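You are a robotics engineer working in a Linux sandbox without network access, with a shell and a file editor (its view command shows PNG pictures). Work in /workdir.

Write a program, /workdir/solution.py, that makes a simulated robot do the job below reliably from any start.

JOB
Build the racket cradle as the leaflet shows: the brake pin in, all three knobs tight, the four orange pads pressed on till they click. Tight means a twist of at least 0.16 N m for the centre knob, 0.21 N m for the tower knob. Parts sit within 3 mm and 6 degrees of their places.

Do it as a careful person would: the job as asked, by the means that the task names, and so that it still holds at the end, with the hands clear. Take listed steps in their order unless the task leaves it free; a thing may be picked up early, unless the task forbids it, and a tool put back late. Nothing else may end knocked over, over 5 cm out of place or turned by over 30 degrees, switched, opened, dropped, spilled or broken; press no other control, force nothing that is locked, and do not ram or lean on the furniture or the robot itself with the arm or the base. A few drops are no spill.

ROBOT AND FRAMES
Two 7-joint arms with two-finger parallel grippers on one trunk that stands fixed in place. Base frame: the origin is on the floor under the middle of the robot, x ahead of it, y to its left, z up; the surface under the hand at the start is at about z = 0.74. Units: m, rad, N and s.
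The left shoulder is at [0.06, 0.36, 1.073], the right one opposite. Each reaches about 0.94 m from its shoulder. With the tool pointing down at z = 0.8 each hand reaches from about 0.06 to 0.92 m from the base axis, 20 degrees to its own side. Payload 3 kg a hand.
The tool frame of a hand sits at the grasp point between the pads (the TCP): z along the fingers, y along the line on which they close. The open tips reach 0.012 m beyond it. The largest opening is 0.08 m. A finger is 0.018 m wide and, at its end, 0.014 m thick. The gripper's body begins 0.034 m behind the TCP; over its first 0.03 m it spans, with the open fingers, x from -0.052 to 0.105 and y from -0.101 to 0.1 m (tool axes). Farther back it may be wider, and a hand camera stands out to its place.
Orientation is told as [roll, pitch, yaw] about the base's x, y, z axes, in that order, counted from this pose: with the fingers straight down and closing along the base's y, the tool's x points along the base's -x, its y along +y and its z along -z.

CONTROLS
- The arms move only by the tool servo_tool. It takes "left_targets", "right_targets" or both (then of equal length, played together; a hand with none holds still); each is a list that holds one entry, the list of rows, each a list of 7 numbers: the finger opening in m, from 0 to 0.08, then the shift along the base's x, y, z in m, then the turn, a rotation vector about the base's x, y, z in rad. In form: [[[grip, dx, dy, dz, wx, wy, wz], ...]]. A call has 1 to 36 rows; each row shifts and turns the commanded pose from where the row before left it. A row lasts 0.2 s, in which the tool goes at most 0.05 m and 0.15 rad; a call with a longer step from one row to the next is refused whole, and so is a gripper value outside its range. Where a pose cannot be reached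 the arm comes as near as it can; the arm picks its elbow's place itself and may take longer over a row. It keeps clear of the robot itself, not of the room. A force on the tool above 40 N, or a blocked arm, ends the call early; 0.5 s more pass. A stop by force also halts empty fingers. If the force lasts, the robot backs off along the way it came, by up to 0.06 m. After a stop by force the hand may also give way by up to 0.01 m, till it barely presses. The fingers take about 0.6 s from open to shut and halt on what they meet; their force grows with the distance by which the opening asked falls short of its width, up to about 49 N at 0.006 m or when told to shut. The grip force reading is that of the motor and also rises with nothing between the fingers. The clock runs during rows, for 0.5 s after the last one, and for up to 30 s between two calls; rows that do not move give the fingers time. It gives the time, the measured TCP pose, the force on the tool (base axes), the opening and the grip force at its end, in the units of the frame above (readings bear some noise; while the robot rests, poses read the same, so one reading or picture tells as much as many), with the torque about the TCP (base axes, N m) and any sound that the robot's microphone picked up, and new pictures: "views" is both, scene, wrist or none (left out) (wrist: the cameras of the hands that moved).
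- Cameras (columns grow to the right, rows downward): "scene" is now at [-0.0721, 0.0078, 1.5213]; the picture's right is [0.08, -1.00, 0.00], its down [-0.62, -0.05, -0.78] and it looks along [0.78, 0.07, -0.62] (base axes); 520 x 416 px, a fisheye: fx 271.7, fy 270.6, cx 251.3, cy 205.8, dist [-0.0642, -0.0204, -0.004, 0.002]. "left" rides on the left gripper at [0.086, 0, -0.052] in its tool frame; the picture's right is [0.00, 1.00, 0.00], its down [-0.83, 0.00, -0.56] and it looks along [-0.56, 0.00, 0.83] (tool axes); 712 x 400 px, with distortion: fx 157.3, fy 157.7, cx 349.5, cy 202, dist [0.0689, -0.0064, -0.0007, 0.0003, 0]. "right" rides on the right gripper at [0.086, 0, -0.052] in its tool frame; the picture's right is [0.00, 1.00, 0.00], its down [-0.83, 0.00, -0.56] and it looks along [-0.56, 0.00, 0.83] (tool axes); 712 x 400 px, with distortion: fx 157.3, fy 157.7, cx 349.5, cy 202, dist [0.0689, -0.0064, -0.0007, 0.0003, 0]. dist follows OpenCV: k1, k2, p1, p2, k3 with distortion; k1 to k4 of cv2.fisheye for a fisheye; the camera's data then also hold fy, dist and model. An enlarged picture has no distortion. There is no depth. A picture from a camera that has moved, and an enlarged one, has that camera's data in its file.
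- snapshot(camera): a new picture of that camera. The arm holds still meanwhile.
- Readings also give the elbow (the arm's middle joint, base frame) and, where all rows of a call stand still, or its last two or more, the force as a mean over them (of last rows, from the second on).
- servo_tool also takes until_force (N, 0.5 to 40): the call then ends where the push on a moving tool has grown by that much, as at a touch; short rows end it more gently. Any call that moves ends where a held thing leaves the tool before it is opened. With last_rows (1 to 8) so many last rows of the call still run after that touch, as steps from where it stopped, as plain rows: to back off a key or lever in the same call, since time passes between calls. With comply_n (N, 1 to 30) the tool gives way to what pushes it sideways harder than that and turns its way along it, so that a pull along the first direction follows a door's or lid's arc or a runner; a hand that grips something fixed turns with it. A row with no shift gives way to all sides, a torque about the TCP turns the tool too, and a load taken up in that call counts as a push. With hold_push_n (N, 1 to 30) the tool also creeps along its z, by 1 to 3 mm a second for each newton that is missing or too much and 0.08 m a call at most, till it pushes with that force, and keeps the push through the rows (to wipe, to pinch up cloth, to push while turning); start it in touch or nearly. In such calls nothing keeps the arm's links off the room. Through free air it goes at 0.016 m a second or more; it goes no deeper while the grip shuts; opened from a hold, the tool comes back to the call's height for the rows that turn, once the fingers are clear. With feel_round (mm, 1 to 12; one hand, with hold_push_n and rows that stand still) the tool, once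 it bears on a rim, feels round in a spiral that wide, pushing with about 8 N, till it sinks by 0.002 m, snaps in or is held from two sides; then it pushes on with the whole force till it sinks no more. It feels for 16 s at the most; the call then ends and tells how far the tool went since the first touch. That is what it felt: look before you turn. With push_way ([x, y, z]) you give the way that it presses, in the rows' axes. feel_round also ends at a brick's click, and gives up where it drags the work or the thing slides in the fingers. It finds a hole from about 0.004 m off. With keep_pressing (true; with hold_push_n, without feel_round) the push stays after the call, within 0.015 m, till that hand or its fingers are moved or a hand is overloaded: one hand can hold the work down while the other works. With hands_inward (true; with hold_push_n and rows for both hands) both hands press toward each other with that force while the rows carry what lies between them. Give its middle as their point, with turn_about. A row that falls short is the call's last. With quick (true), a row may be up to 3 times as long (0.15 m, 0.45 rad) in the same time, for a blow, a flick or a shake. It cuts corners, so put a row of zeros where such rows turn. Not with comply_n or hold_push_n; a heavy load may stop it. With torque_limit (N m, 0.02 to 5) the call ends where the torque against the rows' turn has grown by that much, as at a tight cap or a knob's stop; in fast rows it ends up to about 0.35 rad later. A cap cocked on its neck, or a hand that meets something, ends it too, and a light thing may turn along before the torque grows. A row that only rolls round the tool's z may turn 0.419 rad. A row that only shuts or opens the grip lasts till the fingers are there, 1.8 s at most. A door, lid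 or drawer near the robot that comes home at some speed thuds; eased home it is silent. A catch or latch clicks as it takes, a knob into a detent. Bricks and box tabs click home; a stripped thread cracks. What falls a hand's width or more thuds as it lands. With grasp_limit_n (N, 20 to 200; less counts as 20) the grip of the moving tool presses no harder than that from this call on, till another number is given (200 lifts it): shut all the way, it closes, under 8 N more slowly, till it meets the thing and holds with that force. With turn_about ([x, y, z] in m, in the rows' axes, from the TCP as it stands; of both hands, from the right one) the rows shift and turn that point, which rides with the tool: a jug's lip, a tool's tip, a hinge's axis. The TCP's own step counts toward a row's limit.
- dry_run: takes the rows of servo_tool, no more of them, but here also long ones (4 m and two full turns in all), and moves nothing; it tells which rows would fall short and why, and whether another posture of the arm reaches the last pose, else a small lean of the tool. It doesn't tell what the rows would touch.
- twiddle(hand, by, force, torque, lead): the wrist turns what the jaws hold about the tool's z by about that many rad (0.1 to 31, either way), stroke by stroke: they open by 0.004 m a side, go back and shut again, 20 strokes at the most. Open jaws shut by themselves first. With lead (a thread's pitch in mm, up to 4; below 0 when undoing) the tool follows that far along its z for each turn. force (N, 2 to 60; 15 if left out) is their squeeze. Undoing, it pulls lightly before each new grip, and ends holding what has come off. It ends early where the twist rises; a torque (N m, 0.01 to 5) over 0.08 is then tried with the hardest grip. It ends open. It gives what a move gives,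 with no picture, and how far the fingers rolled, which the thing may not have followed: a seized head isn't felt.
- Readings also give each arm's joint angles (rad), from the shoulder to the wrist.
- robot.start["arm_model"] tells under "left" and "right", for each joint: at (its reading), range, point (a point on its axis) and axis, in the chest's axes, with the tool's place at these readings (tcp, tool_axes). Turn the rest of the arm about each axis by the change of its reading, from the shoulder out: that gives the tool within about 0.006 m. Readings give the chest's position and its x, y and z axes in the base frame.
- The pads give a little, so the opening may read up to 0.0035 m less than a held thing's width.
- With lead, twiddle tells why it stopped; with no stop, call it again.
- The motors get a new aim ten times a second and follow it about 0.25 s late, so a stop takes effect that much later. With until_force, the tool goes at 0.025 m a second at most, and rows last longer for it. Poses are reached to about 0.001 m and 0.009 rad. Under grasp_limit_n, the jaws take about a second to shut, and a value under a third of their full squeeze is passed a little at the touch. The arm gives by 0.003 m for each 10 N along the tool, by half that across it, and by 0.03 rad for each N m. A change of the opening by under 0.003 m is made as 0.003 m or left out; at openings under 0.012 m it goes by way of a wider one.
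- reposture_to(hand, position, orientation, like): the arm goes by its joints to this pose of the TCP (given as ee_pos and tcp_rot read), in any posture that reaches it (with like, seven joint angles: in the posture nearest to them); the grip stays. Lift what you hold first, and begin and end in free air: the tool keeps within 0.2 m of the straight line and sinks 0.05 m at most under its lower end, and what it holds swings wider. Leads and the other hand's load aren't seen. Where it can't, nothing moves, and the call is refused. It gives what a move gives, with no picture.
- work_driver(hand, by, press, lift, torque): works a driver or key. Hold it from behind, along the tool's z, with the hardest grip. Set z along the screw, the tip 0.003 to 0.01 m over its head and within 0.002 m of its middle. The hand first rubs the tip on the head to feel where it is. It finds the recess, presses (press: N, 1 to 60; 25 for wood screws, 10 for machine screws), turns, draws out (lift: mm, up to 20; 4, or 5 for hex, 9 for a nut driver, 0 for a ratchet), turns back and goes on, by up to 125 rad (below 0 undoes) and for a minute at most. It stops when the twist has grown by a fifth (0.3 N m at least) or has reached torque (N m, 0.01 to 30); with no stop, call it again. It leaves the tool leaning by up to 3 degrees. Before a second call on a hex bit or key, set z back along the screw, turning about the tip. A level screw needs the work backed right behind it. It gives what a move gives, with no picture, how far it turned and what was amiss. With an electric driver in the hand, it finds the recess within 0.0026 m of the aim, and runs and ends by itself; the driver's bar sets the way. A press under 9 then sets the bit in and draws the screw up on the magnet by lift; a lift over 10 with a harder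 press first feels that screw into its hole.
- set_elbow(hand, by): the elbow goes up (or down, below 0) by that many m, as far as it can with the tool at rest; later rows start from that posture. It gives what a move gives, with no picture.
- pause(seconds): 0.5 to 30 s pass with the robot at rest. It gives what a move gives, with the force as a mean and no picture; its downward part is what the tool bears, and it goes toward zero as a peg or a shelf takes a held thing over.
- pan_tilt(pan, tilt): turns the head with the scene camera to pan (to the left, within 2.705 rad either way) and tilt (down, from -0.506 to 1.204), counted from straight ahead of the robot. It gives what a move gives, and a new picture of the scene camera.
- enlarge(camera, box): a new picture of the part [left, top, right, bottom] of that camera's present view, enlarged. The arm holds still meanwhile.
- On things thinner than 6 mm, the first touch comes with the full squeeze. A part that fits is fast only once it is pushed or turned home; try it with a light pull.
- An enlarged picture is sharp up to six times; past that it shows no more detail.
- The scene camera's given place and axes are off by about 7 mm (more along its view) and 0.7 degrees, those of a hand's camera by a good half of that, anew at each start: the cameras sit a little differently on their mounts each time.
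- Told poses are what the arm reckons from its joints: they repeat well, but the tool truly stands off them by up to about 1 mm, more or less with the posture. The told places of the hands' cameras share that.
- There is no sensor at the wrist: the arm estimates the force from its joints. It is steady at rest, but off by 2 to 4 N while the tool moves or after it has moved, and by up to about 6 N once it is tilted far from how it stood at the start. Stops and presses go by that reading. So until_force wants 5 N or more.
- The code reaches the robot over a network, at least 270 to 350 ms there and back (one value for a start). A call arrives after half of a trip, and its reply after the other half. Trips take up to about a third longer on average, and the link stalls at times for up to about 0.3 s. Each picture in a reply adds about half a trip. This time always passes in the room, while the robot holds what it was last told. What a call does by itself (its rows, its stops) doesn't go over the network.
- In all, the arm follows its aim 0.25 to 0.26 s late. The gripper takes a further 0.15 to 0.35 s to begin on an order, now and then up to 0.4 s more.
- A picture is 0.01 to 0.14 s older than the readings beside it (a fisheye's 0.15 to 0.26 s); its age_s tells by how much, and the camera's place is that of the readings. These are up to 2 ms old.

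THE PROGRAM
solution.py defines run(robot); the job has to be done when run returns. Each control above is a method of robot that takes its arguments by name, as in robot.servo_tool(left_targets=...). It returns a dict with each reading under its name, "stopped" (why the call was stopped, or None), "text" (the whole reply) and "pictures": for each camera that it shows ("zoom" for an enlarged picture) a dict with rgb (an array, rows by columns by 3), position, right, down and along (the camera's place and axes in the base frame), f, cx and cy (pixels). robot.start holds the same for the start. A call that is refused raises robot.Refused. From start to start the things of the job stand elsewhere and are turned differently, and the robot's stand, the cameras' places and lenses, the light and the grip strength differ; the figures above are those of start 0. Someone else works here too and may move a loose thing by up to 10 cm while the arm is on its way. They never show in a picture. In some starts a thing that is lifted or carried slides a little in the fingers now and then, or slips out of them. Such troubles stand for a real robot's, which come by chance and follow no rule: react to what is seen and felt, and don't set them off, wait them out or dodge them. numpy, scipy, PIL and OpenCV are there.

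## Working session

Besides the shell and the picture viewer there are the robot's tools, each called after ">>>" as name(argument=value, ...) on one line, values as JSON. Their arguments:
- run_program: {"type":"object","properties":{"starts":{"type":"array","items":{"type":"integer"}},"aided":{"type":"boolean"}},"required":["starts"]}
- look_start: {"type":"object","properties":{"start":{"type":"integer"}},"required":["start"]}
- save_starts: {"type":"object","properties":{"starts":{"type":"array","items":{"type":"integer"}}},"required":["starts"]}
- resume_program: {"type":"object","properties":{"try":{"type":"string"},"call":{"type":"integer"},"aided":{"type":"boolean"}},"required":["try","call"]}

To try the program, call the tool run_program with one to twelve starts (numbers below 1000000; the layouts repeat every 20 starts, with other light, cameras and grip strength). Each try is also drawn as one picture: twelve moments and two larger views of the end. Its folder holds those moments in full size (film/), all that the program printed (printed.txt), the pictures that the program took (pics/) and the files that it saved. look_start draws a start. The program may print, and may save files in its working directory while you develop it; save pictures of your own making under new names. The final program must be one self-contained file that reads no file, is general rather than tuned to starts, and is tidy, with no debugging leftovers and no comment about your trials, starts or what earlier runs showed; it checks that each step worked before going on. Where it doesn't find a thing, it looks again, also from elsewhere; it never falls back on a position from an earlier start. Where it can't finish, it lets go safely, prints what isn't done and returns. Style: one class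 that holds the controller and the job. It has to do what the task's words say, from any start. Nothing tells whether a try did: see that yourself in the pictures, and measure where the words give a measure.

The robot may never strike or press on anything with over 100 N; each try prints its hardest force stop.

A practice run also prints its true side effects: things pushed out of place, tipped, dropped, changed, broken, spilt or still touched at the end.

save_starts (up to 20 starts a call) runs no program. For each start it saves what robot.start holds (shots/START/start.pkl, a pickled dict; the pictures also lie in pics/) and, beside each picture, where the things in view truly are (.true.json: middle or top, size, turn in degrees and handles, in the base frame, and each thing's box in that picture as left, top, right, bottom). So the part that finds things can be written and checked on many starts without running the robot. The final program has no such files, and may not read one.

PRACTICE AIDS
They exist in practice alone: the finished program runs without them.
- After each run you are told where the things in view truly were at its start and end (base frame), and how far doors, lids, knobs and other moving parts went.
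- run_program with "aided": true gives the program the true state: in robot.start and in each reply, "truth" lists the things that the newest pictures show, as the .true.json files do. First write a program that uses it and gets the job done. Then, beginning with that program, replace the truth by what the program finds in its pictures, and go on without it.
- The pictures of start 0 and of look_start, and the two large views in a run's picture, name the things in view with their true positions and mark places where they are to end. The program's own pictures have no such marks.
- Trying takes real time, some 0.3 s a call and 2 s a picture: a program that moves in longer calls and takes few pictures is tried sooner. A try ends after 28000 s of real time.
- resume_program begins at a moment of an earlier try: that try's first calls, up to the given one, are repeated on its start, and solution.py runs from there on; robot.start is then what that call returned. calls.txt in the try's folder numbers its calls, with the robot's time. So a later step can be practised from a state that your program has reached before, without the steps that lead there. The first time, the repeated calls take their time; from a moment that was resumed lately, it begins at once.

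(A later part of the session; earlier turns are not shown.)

```bash
cd /workdir; sed -n 420,800p src/f_job.py
```

```text
        view.masks = colour_masks(view, hand.tint)

    def find_rear(self):
        """Finds the bar and the leaflet behind the base; if no leaflet shows, all room behind the bar is shunned."""
        middle, others, bars, leaflets = centre(self.base), self.without(*self.of('bar'), *self.of('leaflet')), [], []
        bounds = np.array([(middle[0] + 130, self.bounds[0, 1]), self.bounds[1]])
        for hand, side in ((self.left, 0), (self.right, -60), (self.left, 160), (self.right, -220)):
            view = self.look(hand, middle + (150, 0, -30), np.array([-150, side, 400]), 330)
            bars = detect(view, 'bar', others, self.bounds, SURE)[:1] or bars
            leaflets += find_leaflet(view, others + bars, bounds) if bars else []
            if any(leaflet.score > 0.88 for leaflet in leaflets):
                break
        behind = thing_of('leaflet', frame(bars[0].pose[:3, 3] + 85 * X if bars else self.base.pose[:3, 3] + 280 * X))
        self.things = others + bars + [max(leaflets + [behind], key=lambda leaflet: leaflet.score)]

    def find_fixture(self, kind, views, bounds):
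        """Takes the best match in the views; while there is none, looks from further places."""
        views = list(views)
        for place in [(560, 100, 1110), (560, -250, 1110), (560, 380, 1110), None]:
            others = self.without(*self.of(kind))
            found = [thing for view in views for thing in detect(view, kind, others, bounds, 0.35)]
            if found:
                self.things.append(max(found, key=lambda thing: thing.score))
                return self.things[-1]
            if place:
                hand = self.hand_near(np.array(place))
                self.travel(hand, frame(place, FINGERS_DOWN))
                views = [self.picture(hand)]
        raise LookupError(f'the {kind} is not to be seen')

    def calibrate(self, hand, tray):
        """Finds how the camera sits on the hand from the parts on a tray, seen with the hand turned several ways."""
        wanted = [kind for kind in PARTS if (kind in ('arm', 'support')) == (hand is self.left) and kind != 'bar']
        first = self.look(hand, centre(tray), np.array([-70, 0, 390]), 215)
        self.take_tint(hand, first, self.bounds)
        settle([first], tray, self.things, 10)
        self.notice(first, wanted)
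        marks = [part for part in self.loose() if part.kind in wanted and part.score > 0.5 and lean(part.pose) < 0.1]
        for mark in marks:
            mark.pose = resting(mark.shape, rot(0, 0, heading(mark.pose)), centre(mark), self.things)
        middle, ground, views = np.r_[min(centre(tray)[0], 720), centre(tray)[1], TABLE], self.ground(10), [first]
        for x, y, yaw in ((-60, 0, -1.7), (-25, -45, 0), (85, 45, 0), (0, 0, 1.7), (-70, 0, 1.9)):
            pose = frame(middle + (x, y, 160), tool_axes(yaw))
            if self.reaches(hand, pose, ground):
                self.travel(hand, pose)
                views.append(self.picture(hand, middle, 135))
        sightings = [sighting(view, mark, self.things) for view in views for mark in marks]
        hand.mount = fit_mount([seen for seen in sightings if seen], marks, hand.mount)
        first.pose = first.told @ hand.mount
        settle([first], tray, self.things, 8)
        self.notice(first, wanted)

    # Planning

    def plan(self, part, seats, slack, others=None, grips=None):
        """The cheapest way for one hand to take the part to one of the seats, or None.

        The hand may let go up to slack mm above the seat where it has no room further down.
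        """
        heights = height_map(self.without(part) if others is None else others)
        grips = grips_of(part, HOLDS[part.kind], heights) if grips is None else grips
        if not grips:
            return None
        takes = np.array([grip.tool for grip in grips])
        puts = seats[None] @ (inverse(part.pose) @ takes)[:, None]
        turns = np.arccos(np.clip(((seats * part.pose)[:, :3, :3].sum((1, 2)) - 1) / 2, -1, 1))
        awkward = (np.array([[grip.cost] for grip in grips]) + 0.1 * turns + 0.6 * slant(puts) ** 2
                   + 2 * np.maximum(-puts[..., 2, 0] - 0.3, 0))
        costs = np.array([awkward + self.effort(hand, puts) + self.effort(hand, takes)[:, None]
                          + 0.2 * (hand is not self.busy) for hand in self.hands])
        grounds = [self.ground(margin, heights) for margin in (5, 2)]
        known = {}

        def room(side, tool, grip, least):
            """How far the hand must stay above the pose, and what that costs; None if it can't get there."""
            key = side, grip.opening, grip.width, least, (np.round(tool, 2) + 0).tobytes()
            if key not in known:
                points = apply(tool, hand_points(grip.opening, grip.width))
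                rises = [max(0, 1.2 + overlap(ground, points)) for ground in grounds]
                cost, rise = min((0.6 * index + 0.08 * rise + BLOCKED * (rise > least), rise)
                                 for index, rise in enumerate(rises))
                fits = cost < BLOCKED and all(self.reaches(self.hands[side], shifted(tool, up * UP), grounds[0])
                                              for up in (rise, 70))
                known[key] = (cost, rise) if fits else None
            return known[key]

        best = None
        for index in np.argsort(costs, axis=None)[:4000]:
            side, which, seat = np.unravel_index(index, costs.shape)
            cost, grip = costs[side, which, seat], grips[which]
            if cost > (best.cost - 0.05 if best else BLOCKED) or len(known) > 500:
                break
            end = room(side, puts[which, seat], grip, slack)
            if end and (not best or cost + end[0] < best.cost) and room(side, grip.tool, grip, 2):
                best = Record(cost=cost + end[0], hand=self.hands[side], grip=grip, seat=seats[seat], early=end[1])
        return best

    @staticmethod
    def effort(hand, tools):
        """A cost for poses far out or with the camera turned away from the shoulder; huge where out of reach."""
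        reach = stretch(hand.chain, tools)
        facing = (unit((hand.chain.points[1] - tools[..., :3, 3])[..., :2]) * unit(tools[..., :2, 0])).sum(-1)
        barred = (reach > LONGEST_STRETCH) | (slant(tools) > 1.65)
        return np.maximum(reach - 660, 0) / 60 + 0.15 * np.arccos(np.clip(facing, -1, 1)) + 2 * BLOCKED * barred

    def attains(self, hand, tool, ground):
        return self.effort(hand, tool) < BLOCKED and self.reaches(hand, tool, ground)

    def in_reach(self, grips):
        ground = self.ground(5)
        return [grip for grip in grips if any(self.attains(hand, grip.tool, ground) for hand in self.hands)]

    def free_places(self, part, axes, shunned=None):
        """Poses with these axes in which the part lies level and clear, on a tray or between the two.

        Those come first that are near the part, roomy, within both arms' reach and out of the cradle's way.
        """
        others = self.without(part)
        heights = height_map(others)
        high, low = widened(heights, 12), -widened(-heights, 6)
        left, right = (centre(self.of(kind)[0]) for kind in TRAYS)
        xs, ys = np.arange(self.bounds[0, 0] + 50, 860, 20), np.arange(right[1] - 80, left[1] + 81, 20)
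        spots = np.stack(np.meshgrid(xs, ys, TABLE), -1).reshape(-1, 3)
        x, y, _ = spots.T
        spots = spots[((x < left[0] + 150) | (y < left[1] - 150)) & ((x < right[0] + 150) | (y > right[1] + 150))]
        reach = np.array([norm((spots - hand.chain.points[1])[:, :2]) for hand in self.hands])
        outside = (np.abs(apply(inverse(self.base.pose), spots)[:, :2]) - (260, 170)).max(1)
        crowding = sum(np.clip(under(widened(heights, room), spots) - TABLE - 12, 0, 50) for room in (40, 70, 100))
        costs = (norm(spots - centre(part)) + 3 * np.maximum(reach.max(0) - 740, 0)
                 + 5 * np.maximum(340 - reach.min(0), 0) + 2 * crowding
                 + (1 if shunned is None else 6) * np.maximum(-outside, 0))
        footprint, chosen = (part.shape.skin - part.shape.middle) @ axes.T, []
        for spot in spots[np.argsort(costs)]:
            points = spot + footprint
            if (all(norm((spot - centre(other))[:2]) > 60 for other in chosen)
                    and points[:, 0].min() > self.bounds[0, 0] + 30
                    and under(high, points).max() < min(under(low, points).min() + 1, TABLE + 10)
                    and (shunned is None or norm(spot - shunned) > 120 + part.shape.radius)):
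                chosen.append(copied(part, pose=resting(part.shape, axes, spot, others)))
                if len(chosen) == 8:
                    break
        return [other.pose for other in chosen]

    def stopover(self, part, onward, shunned=None):
        """A plan that puts the part down on the table, or None; onward gives the cost of going on from there."""
        shape, others = part.shape, self.without(part)
        grips = self.in_reach(grips_of(part, all_holds(part.kind), height_map(others)))
        roll = rot(0, 0, np.arctan2(*part.pose[2, :2]) if is_round(part.kind) and 0.25 < lean(part.pose) < 2.9 else 0)
        turns, found = likenesses(part.kind)[:, :3, :3], []
        rests = [(rest, period) for rest, period in shape.rests if part.kind != 'pin' or abs(rest[2, 2]) < 0.01]
        for rest, period in rests if grips else []:
            ranks = [enumerate(self.free_places(part, rot(0, 0, yaw) @ rest, shunned))
                     for yaw in np.arange(0, max(period, 0.1), np.pi / 6)]
            for rank, place in sorted(itertools.chain(*ranks), key=lambda ranked: ranked[0]):
                there = copied(part, pose=place)
                for tips in [] if alike(place, part.pose) else ([(0, 0, 0)], 0.27 * np.array([X, Y, -X, -Y])):
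                    places = [resting(shape, place[:3, :3] @ rot(*tip) @ roll @ turn, centre(there), others)
                              for tip in tips for turn in turns]
                    plan = self.plan(part, np.array(places), 5, grips=grips)
                    if plan:
                        found += [(cost + plan.cost + 0.2 * rank + 0.3 * len(tips), plan)
                                  for cost in [onward(there)] if cost < BLOCKED]
                        break
                if len(found) > 5:
                    break
            if found:
                return min(found, key=lambda option: option[0])[1]
        return None

    def cost_of(self, part, seats, others):
        plan = self.plan(part, seats, FITS[part.kind].slack, others)
        return plan.cost if plan else BLOCKED

    def foreseen(self, count):
        """The cradle as it will stand after so many steps."""
        cradle = list(self.cradle)
        for kind, carrier, seat in STEPS[len(cradle):count]:
            cradle.append(thing_of(kind, cradle[carrier].pose @ seat))
        return cradle

    def access(self, part):
        """The cost of taking a loose part past the fixtures and the cradle, as that will stand when the part is due."""
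        cradle = self.foreseen(max(index for index, step in enumerate(STEPS) if step[0] == part.kind))
        return self.cost_of(part, part.pose[None], cradle + [thing for thing in self.things if thing.kind in FIXTURES])

    def hindrances(self, part):
        """The loose parts that leave the hand less room to take this one, the worst first."""
        def grips_without(*gone):
            return len(self.in_reach(grips_of(part, all_holds(part.kind), height_map(self.without(part, *gone)))))

        near = [thing for thing in self.loose() if thing is not part and thing.kind != 'bar'
                and norm(centre(thing) - centre(part)) < thing.shape.radius + part.shape.radius + 110]
        gains = [grips_without(thing) - grips_without(*(other for other in near if other is not thing))
                 for thing in near]
        least = grips_without() - grips_without(*near)
        return [near[index] for index in np.argsort(gains)[::-1] if gains[index] > least]

    def haul(self, bar, seats):
        """A plan that slides the bar by a pair of its rods to where it can be taken by its middle, or None."""
        others, found = self.without(bar), []
        ground = self.ground(8, height_map(others))
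        grips = grips_of(bar, ROD_HOLDS, height_map(others))
        turns = (0, 0.12, -0.12, 0.25, -0.25)
        for x, y, turn in itertools.product(range(-15, -136, -20), (0, 25, -25, 50, -50), turns):
            place = shifted(turned(bar.pose, turn * UP, centre(bar)), (x, y, 0))
            if slides_freely(bar, place, ground, 0.05):
                plan = self.plan(bar, place[None], 1, grips=grips)
                onward = self.cost_of(copied(bar, pose=place), seats, others) if plan else BLOCKED
                if onward < BLOCKED:
                    found.append((0.5 * plan.cost + onward + np.hypot(x, y) / 150 + abs(turn), plan))
        return min(found, key=lambda option: option[0])[1] if found else None

    def base_shift(self):
        """A plan for the least slide of the base that brings knobs and pads within reach; None if they will be."""
        base, heights = self.base, height_map(self.without(self.base))
        late = [thing for thing in self.foreseen(len(STEPS)) if thing.kind in REACH]
        seats = apply(inverse(base.pose), np.array([thing.pose[:3, 3] for thing in late]))
        nearest, farthest = np.transpose([REACH[thing.kind] for thing in late])

        def excess(pose):
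            spans = np.array([norm((apply(pose, seats) - hand.chain.points[1])[:, :2]) for hand in self.hands])
            return max(0, np.maximum(nearest - spans, spans - farthest).min(0).max())

        if excess(base.pose) < 12:
            return None
        ground, grips, options = self.ground(8, heights), grips_of(base, BOSS_HOLDS, heights), []
        for x, y, turn in itertools.product(range(-56, 57, 14), range(-42, 43, 14), np.linspace(-1.2, 1.2, 25)):
            place = shifted(turned(base.pose, turn * UP, centre(base)), (x, y, 0))
            if place[0, 3] > self.bounds[0, 0] + 90 and excess(place) < excess(base.pose) - 8:
                options.append((excess(place) / 8 + (np.hypot(x, y) / 45) ** 2 + (turn / 0.45) ** 2, place))
        for _, place in sorted(options, key=lambda option: option[0]):
            if plan := slides_freely(base, place, ground, 0.08) and self.plan(base, place[None], 1, grips=grips):
                return plan
        return None

    def touches(self, part, ground):
        """The poses in which the shut fingertips of a hand can bear on the top of a part, the most upright first."""
        own, points, found = height_map([part]), hand_points(0), []
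        spots = {tuple(apply(part.pose, point).round()) for point, _, _ in all_holds(part.kind)[:3]}
        for tilt, spot, yaw in itertools.product((0, 0.35, -0.35, 0.7, -0.7), sorted(spots), ALL_ROUND):
            tool = frame(spot, tool_axes(yaw, tilt))
            tool = shifted(tool, overlap(own, apply(tool, points[points[:, 2] > 11])) * UP)
            if overlap(own, apply(tool, points)) < 0.5 and overlap(ground, apply(tool, points)) < -3:
                found += [(hand, tool) for hand in self.hands if self.attains(hand, tool, ground)]
        return found

    def outlets(self, part):
        """The straight slides that are free and bring a part to where it can be gripped, the shortest first."""
        others, skin = self.without(part), apply(part.pose, part.shape.skin)
        heights = height_map(others)
        low = height_map([thing for thing in others
                          if apply(thing.pose, thing.shape.corners)[:, 2].min() < skin[:, 2].max()])
        for length, way in itertools.product((40, 70, 110, 150), np.c_[circle(1, count=16), np.zeros(16)]):
            spot = centre(part) + length * way
            there = copied(part, pose=resting(part.shape, part.pose[:3, :3], spot, others))
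            if (np.abs(spot[:2] - self.bounds.mean(0)) < np.ptp(self.bounds, axis=0) / 2 - 50).all() and all(
                    overlap(low, skin + step * way) < 2.5 for step in range(10, length + 1, 10)):
                if len(self.in_reach(grips_of(there, all_holds(part.kind), widened(heights, 12)))) > 1:
                    yield length * way

    # Handling

    def grip(self, part, plan):
        """Grips the part as planned, after a last look at it from between the fingers."""
        hand, grip = plan.hand, plan.grip
        hand.opening = grip.opening
        clearance = 10 + overlap(self.ground(6), apply(grip.tool, hand_points(grip.opening)))
        self.travel(hand, shifted(grip.tool, max(55, clearance) * UP))
        view, others, seen = self.picture(hand, centre(part), part.shape.radius + 15), self.without(part), copied(part)
        slide(view, seen, 6, others)
        refine([view], seen, [2, 2, 0.5, 0.001, 0.001, 0.001], reaches_for(view, seen, 1.5), others)
        found = agreement(view, seen, others) > 0.25
        if not found and shown_share(view, seen, others) > 0.3:
            part.score = 0.0
            raise RuntimeError(f'the {part.kind} has moved')
        correction = (centre(seen) - centre(part)) * (1, 1, 0) * found
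        goal, part.pose = shifted(grip.tool, correction), shifted(part.pose, correction)
        if self.feel_down(hand, shifted(goal, 10 * UP), step=5) > 2.5 or self.feel_down(hand, goal, step=2.5) > 3:
            self.lift(hand, 50)
            raise RuntimeError(f'the fingers met something on their way to the {part.kind}')
        self.jaws(hand, 0, grasp_limit_n=20 if part.kind in SOFT else 200)
        if not -(8 if part.kind in SOFT else 5.5) < self.width(hand) - grip.width < 2.5:
            if self.width(hand) < 2 and part.kind in PARTS and not part.carrier:
                self.blanks[part.kind].append(centre(part))
                self.forget(part)
            self.jaws(hand, grip.opening)
            self.lift(hand, 50)
            raise RuntimeError(f'the fingers missed the {part.kind}')
        grasp = inverse(self.tool(hand)) @ part.pose
        line = grasp[:3, :3] @ part.pose[:3, :3].T @ goal[:3, 1]
        grasp = turned(grasp, swing(line, Y), apply(grasp, grip.point))
        hand.grasp = shifted(grasp, -apply(grasp, grip.point)[1] * Y)
        hand.held, hand.held_width, hand.room = part, self.width(hand), grip.opening
        self.things, hand.source, hand.bias = others, part.pose, np.zeros(3)

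    def take(self, part, plan):
        self.grip(part, plan)
        self.measure_grasp(plan.hand, (0.7, 0.7, 0.35))
        if not self.draw_up(plan.hand, 15):
            self.let_go(plan.hand)
            raise RuntimeError(f'the {part.kind} is caught')

    def drag(self, part, plan):
        """Slides an upright thing to its planned place, without lifting it."""
        hand, motion = plan.hand, plan.seat @ inverse(part.pose)
        self.grip(part, plan)
        hand.held, poses = None, poses_between(self.tool(hand), motion @ self.tool(hand), 4, 0.02)
        self.play(hand, [shifted(pose, UP) for pose in poses], until_force=30)
        pose = self.tool(hand) @ hand.grasp
        part.pose = frame(np.r_[pose[:2, 3], plan.seat[2, 3]], rot(0, 0, heading(pose)))
        self.things.append(part)
        self.jaws(hand, hand.room)
        self.lift(hand, 45)

    def coax(self, part):
        """Slides a part that no grip can get at into the open, under the fingertips; tells whether it could."""
        ground, points = self.ground(3, height_map(self.without(part))), hand_points(0)
        touches = self.touches(part, ground)
        for shift, (hand, tool) in itertools.product(self.outlets(part) if touches else [], touches):
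            poses = poses_between(tool, shifted(tool, shift), 5)
            clear = all(overlap(ground, apply(pose, points)) < -3 for pose in poses)
            if clear and self.reaches(hand, poses[-1], ground):
                hand.opening = 0
                self.travel(hand, shifted(tool, 20 * UP))
                self.feel_down(hand, shifted(tool, -4 * UP), force=6, step=1.5)
                start = shifted(self.tool(hand), -3 * UP)
                self.play(hand, [start, *poses_between(start, shifted(start, shift), 5)], until_force=25)
                self.lift(hand, 30)
                part.pose = resting(part.shape, part.pose[:3, :3], centre(part) + shift, self.without(part))
                self.overlook(centre(part), wanted=[part.kind])
                return True
        return False

    def let_go(self, hand, away=45):
        """Opens the fingers and lifts them clear; the part is taken to stay where it was held."""
        part, hand.held = hand.held, None
        part.pose = self.tool(hand) @ hand.grasp
        self.things.append(part)
        self.jaws(hand, hand.room)
        self.lift(hand, away)
        return part

    def measure_grasp(self, hand, doubt=(0.3, 0.7, 4)):
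        """Finds how the part sits in the fingers; doubt tells how far it may have moved: level, sideways and down.

        The picture is sure of the part's direction, but hardly of its distance: that follows mostly from the doubts.
        """
        part = hand.held
        middle = apply(self.tool(hand) @ hand.grasp, part.shape.middle)
        view = self.picture(hand, middle, min(part.shape.radius + 8, 110))
        view.screens, tool = view.screens[:1], self.tool(hand)
        pose = fit_held(view, copied(part, pose=tool @ shifted(hand.grasp, hand.bias)), tool, self.things)
        if pose is not None:
            seen, down = inverse(tool) @ pose, downward(tool[:3, 1]) @ tool[:3, :3]
            way = unit(apply(seen, part.shape.middle) - hand.camera[:3, 3])
            axes = np.array([cross(Y, down), Y, down]) / np.array(doubt)[:, None]
            slope, miss = axes @ way, axes @ (seen @ inverse(hand.grasp))[:3, 3]
            hand.bias = way * np.clip((slope @ miss + 0.1 * way @ hand.bias) / (slope @ slope + 0.1), -5, 5)
            hand.grasp = shifted(seen, -hand.bias)

    def put_down(self, part, plan):
        """Takes the part to a place on the table."""
        hand = plan.hand
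        self.take(part, plan)
        self.travel(hand, shifted(plan.seat @ inverse(hand.grasp), 30 * UP))
        self.measure_grasp(hand)
        self.set_down(hand, shifted(plan.seat, plan.early * UP))

    def set_down(self, hand, pose):
        goal = pose @ inverse(hand.grasp)
        floor = overlap(self.ground(2), apply(goal, hand_points(hand.room, hand.held_width)))
        self.feel_down(hand, shifted(goal, max(8, floor + 1) * UP), step=5)
        self.feel_down(hand, shifted(goal, max(-1, floor + 0.5) * UP), force=6, step=1.5)
        self.let_go(hand)

    def carry_along(self, thing, pose):
        """Gives a thing of the cradle a new pose, and moves all that sits on it."""
        for other in self.things:
            if other.carrier is thing:
                self.carry_along(other, pose @ inverse(thing.pose) @ other.pose)
        thing.pose = pose
```

```bash
cd /workdir; sed -n 800,1200p src/f_job.py
```

```text
        thing.pose = pose

    def track(self, view, thing):
        """Measures a thing of the cradle anew, if the view bears it out; tries further turns until the fit is plain.

        The bar rocks a little while one of its ends bears more than the other.
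        """
        others, best, best_score = self.without(thing), None, 0.35
        play = {'base': (0.02, 2e-4, 2e-4), 'bar': (0.02, 2e-4, 0.01), 'arm': (0.1, 0.003, 0.003)}[thing.kind]
        spins = thing.kind == 'bar' and not any(pin.carrier for pin in self.of('pin'))
        pivot, axes = thing.pose[:3, 3], thing.pose[:3, :3]
        for index, turn in enumerate([0, 0, *np.outer(np.arange(1, 38 if spins else 4), (0.043, -0.043)).ravel()]):
            trial, doubt = copied(thing, pose=turned(thing.pose, turn * UP, pivot)), 5 if index else 2
            if index:
                slide(view, trial, 2 * doubt, others)
            refine([view], trial, [doubt, doubt, *play, doubt / 120], reaches_for(view, trial, 3), others, axes, pivot)
            score = agreement(view, trial, others) - 0.01 * min(index, 3)
            if score > best_score:
                best, best_score = trial, score
            if index and best_score > 0.68:
                break
        if best:
            self.carry_along(thing, best.pose)
        return bool(best)

    def find_cradle(self):
        """Measures the base, its bar and its arms from above; if they have been moved, finds them again."""
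        for offset in ((-40, 0, 260), (-70, 0, 390), (-50, 190, 300), (-50, -190, 300)):
            view = self.look(self.busy, centre(self.base), np.array(offset), 0.85 * offset[2])
            if not self.track(view, self.base):
                found = detect(view, 'base', self.loose(), self.bounds, 0.3)
                if not found:
                    continue
                self.carry_along(self.base, found[0].pose)
            for thing in self.of('bar') + self.of('arm'):
                if thing.carrier:
                    self.track(view, thing)
            return
        raise RuntimeError('the base is not to be seen')

    def askew(self, thing):
        """The angle by which the bar or an arm stands out of line with the base."""
        return (heading(thing.pose) - heading(self.base.pose) + QUARTER_TURN) % HALF_TURN - QUARTER_TURN

    def insert(self, hand, carrier, seat):
        """Lowers the held part onto its rod or into its hole and lets go; the seat is given in the carrier's frame."""
        fit = FITS[hand.held.kind]

        def above(height):
            return carrier.pose @ frame(height * Z) @ seat @ inverse(hand.grasp)

        def height():
            return self.tool(hand)[2, 3] - above(0)[2, 3]

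        for _ in range(4):
            self.aim_at(hand, carrier, apply(carrier.pose @ seat, np.zeros(3)) + fit.entry * UP, above(fit.entry + 25))
            self.travel(hand, above(fit.entry + 22))
            self.measure_grasp(hand)
            seated_hand = apply(above(0), hand_points(hand.room, hand.held_width))
            end = max(fit.short - 1, 1 + overlap(self.ground(2), seated_hand))
            if end > fit.on or not self.reaches(hand, above(end), self.ground(2)):
                raise RuntimeError(f'the {hand.held.kind} has slid too far in the fingers')
            self.move(hand, above(fit.entry + 14), step=6)
            self.feel_down(hand, above(fit.entry + 5), step=3)
            if self.feel_down(hand, above(end), step=2) > 3:
                self.feel_down(hand, above(end), force=12, step=2)
            if height() > (fit.short + 3 if hand.held.kind in KNOBS else fit.on):
                self.play(hand, [self.tool(hand)] * 2, hold_push_n=8, feel_round=4, push_way=[0, 0, -1])
                if max(fit.on, end + 3) < height() < fit.entry - 3:
                    self.feel_down(hand, shifted(self.tool(hand), (end - height()) * UP), force=10, step=2)
            on = height() < fit.on + 1 and norm((self.tool(hand) - above(0))[:2, 3]) < 6
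            if on or not self.draw_up(hand, fit.entry + 12 - height()):
                part = self.let_go(hand, 20 if is_round(hand.held.kind) else 35)
                part.carrier, part.seat = carrier, seat
                return part
            if hand.held.kind == 'pin':
                self.find_cradle()
                if abs(self.askew(*self.of('bar'))) > 0.04:
                    raise RuntimeError('the bar has swung out of line')
        raise RuntimeError(f'the {hand.held.kind} does not go on')

    def aim_at(self, hand, carrier, point, hover):
        """Measures the carrier with the hand as it will stand over the point, but drawn aside so that the point shows.

        Where the held part hides the carrier, its last measurement has to do.
        """
        ground, points = self.ground(10), self.outline_points(hand)
        back, aside = unit(cross(hover[:3, 1], UP)), unit(hover[:3, 1] * (1, 1, 0))
        screens = [Record(shape=hand_shape(self.width(hand)), pose=np.eye(4)), copied(hand.held, pose=hand.grasp)]
        options = []
        for by, side, up in itertools.product((65, 30, 0, -40), (0, -45, 45, -90, 90), (15, 60)):
            pose = shifted(hover, by * back + side * aside + up * UP)
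            pose = shifted(pose, np.clip(10 + overlap(ground, apply(pose, points)), 0, 100) * UP)
            view = Record(**vars(hand.lens), pose=pose @ hand.camera,
                          screens=[copied(screen, pose=pose @ screen.pose) for screen in screens])
            shown = apply(carrier.pose, visible_edges(view, carrier, self.things)[:, :3])
            way = unit(point - view.pose[:3, 3])
            worth = np.exp(-norm(shown - point) / 40).sum() * (way @ view.pose[:3, 2] > 0.78) * way[2] ** 2
            options.append((-worth / (1 + norm((pose - hover)[:3, 3]) / 150), pose))
        pose = next((pose for _, pose in sorted(options, key=lambda option: option[0])
                     if self.reaches(hand, pose, ground)), hover)
        for _ in range(2):
            try:
                self.travel(hand, pose)
            except RuntimeError:
                hand.barred += [hover] if hand.held else []
                raise
            before, view = carrier.pose, self.picture(hand, point - 15 * UP, 110 if carrier is self.base else 60)
            if self.track(view, carrier) or len(visible_edges(view, carrier, self.things)) < 20:
                return
            self.find_cradle()
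            change = carrier.pose @ inverse(before)
            pose, point = change @ pose, apply(change, point)

    def height_over(self, part):
        """Looks at a part on its rod and tells how far it stands above its seat; None if it isn't there.

        A part that seems to stand high is also seen from the other side.
        """
        hand, seat, heights = self.busy or self.hand_near(centre(part)), part.carrier.pose @ part.seat, []
        others, entry, middle = self.without(part), FITS[part.kind].entry, apply(seat, part.shape.middle)
        outward = unit((seat[:3, 3] - centre(self.base) - (1, 0, 0)) * (1, 1, 0))
        tips, tilt = ((0, -0.05, -0.1), 0.04) if part.kind in TIPPING else ((0,), 0.02)
        for side in (cross(UP, outward), -cross(UP, outward), outward):
            view = self.look(hand, middle, 130 * UP + 85 * side, max(part.shape.radius + 25, 60))
            self.track(view, part.carrier)
            seat = part.carrier.pose @ part.seat
            middle = apply(seat, part.shape.middle)
            foot = middle * (1, 1, 0) + seat[2, 3] * UP
            trials = [copied(part, pose=shifted(turned(seat, tip * seat[:3, 1], foot), up * UP))
                      for tip in tips for up in np.arange(0, entry + 4, 2.0)]
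            trials.sort(key=lambda trial: -edge_support(view, trial, others, 2.0)[0])
            for trial in trials[:3]:
                refine([view], trial, [0.8, 0.8, 3, tilt, tilt, 0.3 if is_round(part.kind) else 0.06],
                       reaches_for(view, trial, 2.5), others)
            best = max(trials[:3], key=lambda trial: rate([view], trial, others))
            if best.score > SURE and norm((best.pose - seat)[:2, 3]) < 3:
                heights.append(centre(best)[2] - middle[2])
                part.pose = shifted(best.pose, (max(0, np.mean(heights)) - heights[-1]) * UP)
                if len(heights) == 2 or heights[0] < FITS[part.kind].short + 2:
                    break
        return np.mean(heights) if heights else None

    def from_above(self, point, opening, sweep=(0,), line=np.zeros(3), tilts=(0,)):
        """A hand and a pose at a point in which it has room, also when turned by the angles of the sweep.

        The fingers close along the line, if one is given and room allows.
        """
        ground, roomy, outer, options = self.ground(2), self.ground(6), hand_points(opening), []
        for hand, yaw, tilt in itertools.product(self.hands, ALL_ROUND, tilts):
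            tools = np.array([frame(point, tool_axes(yaw + angle, tilt)) for angle in sweep])
            points = np.vstack([apply(tool, outer) for tool in tools])
            rise = max(0, overlap(ground, points) + 1)
            cost = rise + max(0, overlap(roomy, points)) / 20 + self.effort(hand, tools).max() + 6 * abs(tilt)
            options.append((cost + 2 * abs(tools[0, :3, 0] @ line) + (hand is not self.busy), rise, hand, tools))
        for cost, rise, hand, tools in sorted(options, key=lambda option: option[0]):
            if cost < 20 and all(self.reaches(hand, tool, ground) for tool in tools):
                return hand, shifted(tools[0], rise * UP)
        raise RuntimeError('no hand has room there')

    def press(self, top, opening, force):
        """Presses on the top of a part with the fingertips; a far-stretched arm gives a long way before it bears."""
        hand, tool = self.from_above(top + 14 * UP, opening, tilts=(0, 0.25, -0.25, 0.5, -0.5))
        hand.opening = opening
        self.travel(hand, shifted(tool, (35 if opening else 12) * UP))
        self.feel_down(hand, shifted(tool, UP), step=4)
        self.feel_down(hand, shifted(tool, -36 * UP), force=force, step=1.1)
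        self.lift(hand, 40)

    def tighten(self, knob, height):
        """Runs a knob down its thread in strokes that keep clear of its neighbours; tells whether it got tight.

        Where the cradle gives way, the hand circles round the knob in a stroke; the next begins at the circle's middle.
        """
        opening, point = 2 * knob.shape.corners[:, 0].max() + 15, apply(knob.pose, (0, 0, 16)) - height * UP
        across = knob.carrier.pose[:3, 1] * (knob.carrier is not self.base)
        hand, tool = self.from_above(point, opening, np.linspace(0, -STROKE, 5), across)
        hand.opening, chord = opening, (np.eye(3) - rot(0, 0, -STROKE))[:2, :2]
        self.travel(hand, shifted(tool, (height + 25) * UP))
        for up, step in ((10, 4), (0, 2.5)):
            if self.feel_down(hand, shifted(tool, (height + up) * UP), step=step) > 4:
                self.lift(hand, 25)
                return False
        for count in range(1, 36):
            start = self.tool(hand)
            text = self.call('twiddle', hand=hand.name, by=STROKE, force=25, torque=TIGHT, lead=PITCH)['text']
            hand.opening = max(opening, self.width(hand))
            if 'torque asked for' in text or 'hold nothing' in text:
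                break
            miss = np.r_[np.linalg.solve(chord, (self.tool(hand) - start)[:2, 3]) + (start - tool)[:2, 3], 0]
            tool = shifted(tool, unit(miss) * np.clip(norm(miss) - 1.2, 0, 5))
            goal = shifted(tool, max(0, height - count * PITCH * STROKE / (2 * np.pi)) * UP)
            if self.play(hand, poses_between(self.tool(hand), goal), until_force=9)['stopped']:
                break
        self.jaws(hand, opening)
        self.lift(hand, 25)
        return 'torque asked for' in text

    # The job

    def fetch(self, kind, carrier, seat):
        """Gets a part of the kind into a hand, held so that it can go to its seat."""
        slack, short = FITS[kind].slack, FITS[kind].short
        for _ in range(10):
            seats = shifted(carrier.pose @ seat, short * UP) @ likenesses(kind)
            self.search(kind)
            parts = self.sure(kind)
            parts = [part for part in parts if norm(centre(part) - seats[0, :3, 3]) < part.shape.radius + 25] or parts
            plans = [self.plan(part, seats, slack) for part in parts]
            index = min(range(len(parts)), key=lambda i: plans[i].cost if plans[i] else BLOCKED + lean(parts[i].pose))
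            hand = plans[index].hand if plans[index] else self.hand_near(centre(parts[index]))
            part = self.inspect(hand, parts[index])
            if plan := part and self.plan(part, seats, slack):
                self.take(part, plan)
                return plan
            if part:
                self.rearrange(part, seats)
        raise RuntimeError(f'the {kind} could not be brought to hand')

    def rearrange(self, part, seats):
        """Brings a part that can't go straight to its seat to a better place, or puts a neighbour out of its way."""
        def onward(there):
            cost = 2 * self.cost_of(there, seats, self.without(part))
            return min(cost, 12) if lean(there.pose) < lean(part.pose) - 0.8 else cost

        if plan := self.stopover(part, onward):
            self.put_down(part, plan)
        elif plan := part.kind == 'bar' and self.haul(part, seats):
            self.drag(part, plan)
        elif not (any(self.put_aside(thing, centre(part)) for thing in (*self.hindrances(part), part))
                  or self.coax(part)):
            raise RuntimeError(f'no way is found to take the {part.kind}')

    def put_aside(self, part, shunned):
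        """Moves a loose part away from a point, to where it can be taken later; tells whether there was a way to."""
        plan = self.stopover(part, self.access, shunned)
        if plan:
            part = self.inspect(plan.hand, part)
            plan = part and self.stopover(part, self.access, shunned)
        if plan:
            self.put_down(part, plan)
        return bool(plan)

    def clear_site(self):
        """Moves those loose parts aside that the bar would come down on, or that the growing cradle would shut in."""
        bar = next(thing for thing in self.foreseen(len(STEPS)) if thing.kind == 'bar')
        for part in self.loose():
            far = norm(centre(part) - centre(self.base)) > 320 + part.shape.radius
            if part.kind == 'bar' or part.score < SURE or far:
                continue
            struck = not bar.carrier and overlap(widened(height_map([part]), 12), apply(bar.pose, bar.shape.skin)) > -4
            later = self.access(part)
            if struck or later > 2.5 and later > 1 + self.cost_of(part, part.pose[None], self.without(*self.loose())):
                self.put_aside(part, centre(self.base))

    def place_base(self):
        """Slides the base, if need be, to where all of the cradle will be within reach."""
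        for _ in range(3):
            self.find_cradle()
            plan = self.base_shift()
            if not plan:
                return
            self.attempt(self.drag, self.base, plan)

    def mount(self, kind, carrier, upright):
        """Puts a part on its seat, which is given in its carrier's frame, unless one is there; then secures it."""
        self.find_cradle()
        part = next((thing for thing in self.without(*self.cradle) if thing.carrier), None)
        if not part:
            self.clear_site()
            if kind == 'pin':
                self.turn_bar()
            plan, self.clicks = self.fetch(kind, carrier, upright), 0
            part = self.insert(plan.hand, carrier, inverse(carrier.pose) @ shifted(plan.seat, -FITS[kind].short * UP))
        self.cradle.append(self.secure(part, upright))

    def secure(self, part, upright):
        """Checks that a part sits on its seat, and presses or screws it home as its kind needs."""
        kind, tight = part.kind, False
        for attempt in range(6):
            height = self.height_over(part)
            if height is None:
                self.find_cradle()
                height = self.height_over(part)
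            if height is None:
                part.carrier = None
                self.forget(part)
                raise RuntimeError(f'the {kind} is not on its seat')
            fast = tight if kind in KNOBS else self.clicks > 0 or kind != 'pad'
            if fast and height < (3 if kind in TIPPING else 2.2 + 0.4 * attempt):
                return part
            if height > FITS[kind].entry - 3 or attempt == 5:
                break
            if kind in KNOBS:
                tight = self.tighten(part, max(height, 0))
                self.flatten(part)
                self.find_cradle()
            else:
                point, opening = PRESSES[kind]
                top = apply(part.carrier.pose @ upright, point) + height * UP
                self.press(top, opening, min(39, 27 + 6 * attempt if kind == 'pad' else 12 + 5 * attempt))
        if height < 4.5:
            self.doubts.append(f'{kind} (it is on, but was not felt or heard to go home)')
            return part
        part.carrier, part.score = None, 1.0
        raise RuntimeError(f'the {kind} is stuck above its seat')

    def turn_bar(self):
        """Turns the bar on its spindle, if need be, until its hole stands over the socket for the pin."""
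        bar, = self.of('bar')
        for _ in range(3):
            place = turned(bar.pose, -self.askew(bar) * UP, centre(bar))
            plan = abs(self.askew(bar)) > 0.025 and self.plan(bar, place[None], 1)
            if not plan:
                return
            self.drag(bar, plan)
            self.find_cradle()

    def square_up(self):
        """Turns the bar back in line with the base, by a tower knob, where it has crept round in the pin's play."""
        bar, = self.of('bar')
        for _ in range(3):
            self.find_cradle()
            angle, pivot = -self.askew(bar), bar.pose[:3, 3]
            if not 0.01 < abs(angle) < 0.1:
                return
            knob = min(self.of('tower knob'), key=lambda part: norm((centre(part) - (480, 0, 0))[:2]))
            hand, tool = self.from_above(apply(knob.pose, 18 * Z), 47, line=bar.pose[:3, 1])
            hand.opening = 47
            self.travel(hand, shifted(tool, 30 * UP))
            if self.feel_down(hand, tool, step=3) < 3:
                self.jaws(hand, 0, grasp_limit_n=20)
                goal = turned(self.tool(hand), (angle + 0.002 * np.sign(angle)) * UP, pivot)
                self.play(hand, poses_between(self.tool(hand), goal, 1.5), until_force=15)
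                self.jaws(hand, 47, grasp_limit_n=200)
            self.lift(hand, 30)

    def flatten(self, knob):
        """Notes that what lies under a tightened knob lies flat."""
        for thing in self.things:
            if thing.kind in TIPPING and thing.carrier and norm((thing.pose - knob.pose)[:2, 3]) < 10:
                thing.pose = thing.carrier.pose @ thing.seat

    def recover(self):
        """Puts what a hand still holds back where it was taken, or else on a free spot."""
        for hand in self.hands:
            part = hand.held
            if not part:
                continue
            ground = self.ground(2)
            places = [hand.source] + [place for pose in (hand.source, self.tool(hand) @ hand.grasp)
                                      for place in self.free_places(part, pose[:3, :3])]
            for place in places:
                tool = shifted(place @ inverse(hand.grasp), 6 * UP)
                if (hand.held and apply(place, part.shape.corners)[:, 2].min() < TABLE + 16
                        and overlap(ground, apply(tool, self.outline_points(hand))) < 0
                        and self.reaches(hand, tool, ground)):
                    try:
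                        self.travel(hand, shifted(tool, 35 * UP))
                        self.set_down(hand, place)
                    except RuntimeError as setback:
                        print(f'{part.kind}: {setback}')
            if hand.held:
                self.feel_down(hand, frame(self.tool(hand)[:3, 3] * (1, 1, 0) + TABLE * UP, self.tool(hand)[:3, :3]))
                self.let_go(hand)

    def insist(self, action, *arguments):
        """Carries out an action; after a setback, empties the hands and begins it afresh."""
        self.left.barred, self.right.barred = [], []
        for _ in range(8):
            try:
                self.recover()
                return action(*arguments)
            except (RuntimeError, self.robot.Refused) as setback:
                print(f'Setback: {setback}.')
        raise LookupError('there were too many setbacks')

    def attempt(self, action, *arguments):
        """Carries out an action; if it fails, says why."""
        try:
            action(*arguments)
        except Exception as trouble:
            print(f'Broke off: {trouble}.')

    def assemble(self):
        self.insist(self.survey)
        self.insist(self.place_base)
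        for kind, carrier, seat in STEPS[len(self.cradle):]:
            self.insist(self.mount, kind, self.cradle[carrier], seat)
        self.square_up()

    def build(self):
        self.attempt(self.assemble)
        if self.busy:
            self.attempt(self.insist, lambda: self.park(self.busy))
        undone = self.doubts + [kind for kind, _, _ in STEPS[max(1, len(self.cradle)):]]
        print(f'Not done: {", ".join(undone)}.' if undone else 'The cradle is built.')


def run(robot):
    CradleBuilder(robot).build()
```

```bash
cd /workdir; ls runs | tail -30; ls runs/038_start114 runs/038_start114/film; cat /tmp/dev38.py; cat dev/t32.py; cat dev/t33.py
```

```text
035_start94
035_start95
035_start96
035_start97
035_start99
036_start100
036_start101
036_start102
036_start103
036_start104
036_start105
036_start106
036_start107
036_start108
036_start109
036_start110
036_start111
037_start101
038_start112
038_start113
038_start114
038_start115
038_start116
038_start117
038_start118
038_start119
038_start120
038_start121
038_start122
038_start123
runs/038_start114:
calls.txt
film
film.png
pics
printed.txt
solution.py

runs/038_start114/film:
00_0s.png
01_59s.png
02_115s.png
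03_197s.png
04_309s.png
05_482s.png
06_812s.png
07_1006s.png
08_1241s.png
09_1543s.png
10_1903s.png
11_2258s.png
import numpy as np
# true end poses (mm, deg): base, ring, bar, pin, blocks x2, arms x2, supports x2, centre knob, tower knobs x2, listed pads x3
D={
112:"623 70 26|623 71|622 70 26|671 94|755 137 -154,489 4 -153|506 13 -154,738 128 26|748 132 26,498 9 -151|623 70|479 -1,766 142|668 192,746 34,499 107",
113:"707 61 -108|707 62|708 62 -108|691 9|753 204 -110,662 -79 -108|668 -62 -109,747 185 69|750 195 69,665 -72 -110|707 61|757 214,659 -91|817 121,763 -57,596 -1",
114:"613 222 -28|614 221|614 222 -29|662 196|745 150 -28,484 294 -28|728 159 -26,501 284 151|491 288 148,737 155 -32|613 222|755 145,474 298|575 343,657 95,488 190",
115:"524 220 -99|524 220|525 220 -99|516 166|548 367 -100,501 73 -98|504 92 -99,545 348 79|546 358 77,503 82 -103|524 220|499 62,550 378|625 297,423 140,596 113",
116:"646 141 -61|646 141|646 141 -61|673 93|575 272 -61,718 11 -62|709 27 -62,584 255 118|579 264 115,713 18 -63|646 141|570 282,723 1|615 17,678 265,523 183",
117:"413 1 113|412 1|414 2 -67|392 52|355 138 -71,474 -135 -69|465 -118 -67,362 120 111|469 -126 -69,358 130 110|413 1|350 149,477 -145|370 -120,532 -51,457 119",
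118:"568 168 19|568 169|568 168 18|620 187|709 215 -161,427 121 19|691 209 19,445 127 -162|436 123 -165,701 213 15|568 168|720 219,417 117|686 115,506 55,452 222",
119:"551 199 95|551 199|551 199 -85|545 253|537 348 -86,564 51 -86|539 328 94,563 70 -86|538 339 93,564 60 -88|551 199|536 358,565 40|453 288,649 111,629 299",
120:"436 152 160|436 152|435 152 -20|384 170|575 101 160,294 203 -20|313 196 160,557 108 -19|567 105 -21,304 200 162|436 152|285 206,586 98|552 202,376 267,495 36",
121:"577 127 130|577 128|577 128 -50|541 170|481 243 -51,671 13 130|659 28 -50,494 227 129|488 235 128,665 20 -48|577 127|475 251,679 5|584 255,447 145,705 111",
122:"550 130 169|550 130|549 130 169|496 140|696 102 169,403 159 -11|676 105 -10,423 156 169|412 157 166,686 104 -14|550 130|392 161,706 99|474 235,440 63,657 198",
123:"666 174 -93|666 174|666 174 -92|664 119|672 322 -93,660 25 83|661 45 -94,671 303 88|659 35 -92,671 314 84|666 174|673 334,659 14|758 264,751 74,582 272"}
names='base ring bar pin block arm support cknob tknob pad'.split()
X={'ring':(0,0),'bar':(0,0),'pin':(55,0),'block':(149,0),'arm':(129,0),'support':(139.5,0),'cknob':(0,0),'tknob':(160,0),'pad':(93.6,88.5)}
R=lambda a:np.array([[np.cos(a),-np.sin(a)],[np.sin(a),np.cos(a)]])
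for s,t in D.items():
    P={n:[np.array(x.split(),float) for x in g.split(',')] for n,g in zip(names,t.split('|'))}
    b=P['base'][0]; out=[]
    for n in names[1:]:
        d=max(np.linalg.norm(np.abs((p[:2]-b[:2])@R(np.radians(b[2])))-X[n]) for p in P[n])
        a=max([abs((p[2]-b[2]+90)%180-90) for p in P[n] if len(p)>2],default=None)
        out.append('%s %.1f%s'%(n,d,'' if a is None else '/%d°'%a))
    # pads against the arm that carries them
    w=0
    for p in P['pad']:
        w=max(w,min(np.linalg.norm(p-(a[:2]+R(np.radians(a[2]))@(-35.4,y))) for a in P['arm'] for y in(-88.5,88.5)))
    print(s,' '.join(out),'pad-on-arm %.1f'%w)
"""end deviations from the ideal places, in the base's frame"""
exec(open('/workdir/dev/vis.py').read())
import pickle
for d in sorted(glob.glob('/workdir/runs/'+sys.argv[1]+'_start*')):
    S=pickle.load(open(d+'/shots.pkl','rb')); T=S[-1]['truth']
    b=[t for t in T if t['name']=='cradle base'][0]
    mine=[p for k,p,s,c in S[-1]['things'] if k=='base'][0]
    B=frame(np.r_[np.array(b['centre'][:2])*1e3,740],mine[:3,:3]); cr=[thing_of('base',B)]
    for k,c,s in STEPS[1:]: cr.append(thing_of(k,cr[c].pose@s))
    out=[]
    for t in T:
        k=NAME.get(t['name'])
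        if k in (None,'base','ring','pin','centre knob'): continue
        c=np.array(t['centre'])*1e3; o=min([x for x in cr if x.kind==k],key=lambda x:norm(centre(x)-c))
        dy=(t['yaw']-np.degrees(heading(o.pose))+90)%180-90
        out.append('%s %.1f%s'%(k[:3],norm((centre(o)-c)[:2]),'' if is_round(k) else '/%+.0f'%dy))
    print(d[-7:],' '.join(sorted(out)))
"""arm and bar askew (truth) over the late steps"""
exec(open('/workdir/dev/vis.py').read())
import pickle
for d in sorted(glob.glob('/workdir/runs/'+sys.argv[1]+'_start*')):
    S=pickle.load(open(d+'/shots.pkl','rb')); seq={}
    for e in S:
        n=sum(c for k,p,s,c in e['things']); B=[p for k,p,s,c in e['things'] if k=='base']
        if not B or n<8: continue
        B=B[0]; key=n if 'square_up' not in e['tag'] else 99
        for t in e['truth']:
            k=NAME.get(t['name'])
            if k in('arm','bar','support') and t['centre'][2]>0.83:
                c=apply(inverse(B),np.array(t['centre'])*1e3)
                if abs(c[1])>20: continue
                dy=(t['yaw']-np.degrees(heading(B))+90)%180-90
                seq.setdefault(k+('' if k=='bar' else '+' if c[0]>0 else '-'),{}).setdefault(key,[]).append(dy)
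    print(d[-7:])
    for k in sorted(seq): print('  ',k,' '.join('%d:%s'%(n,'%.1f'%v[0] if abs(v[0]-v[-1])<.7 else '%.1f>%.1f'%(v[0],v[-1])) for n,v in sorted(seq[k].items()) if n in(8,9,10,11,12,13,16,99)))
```

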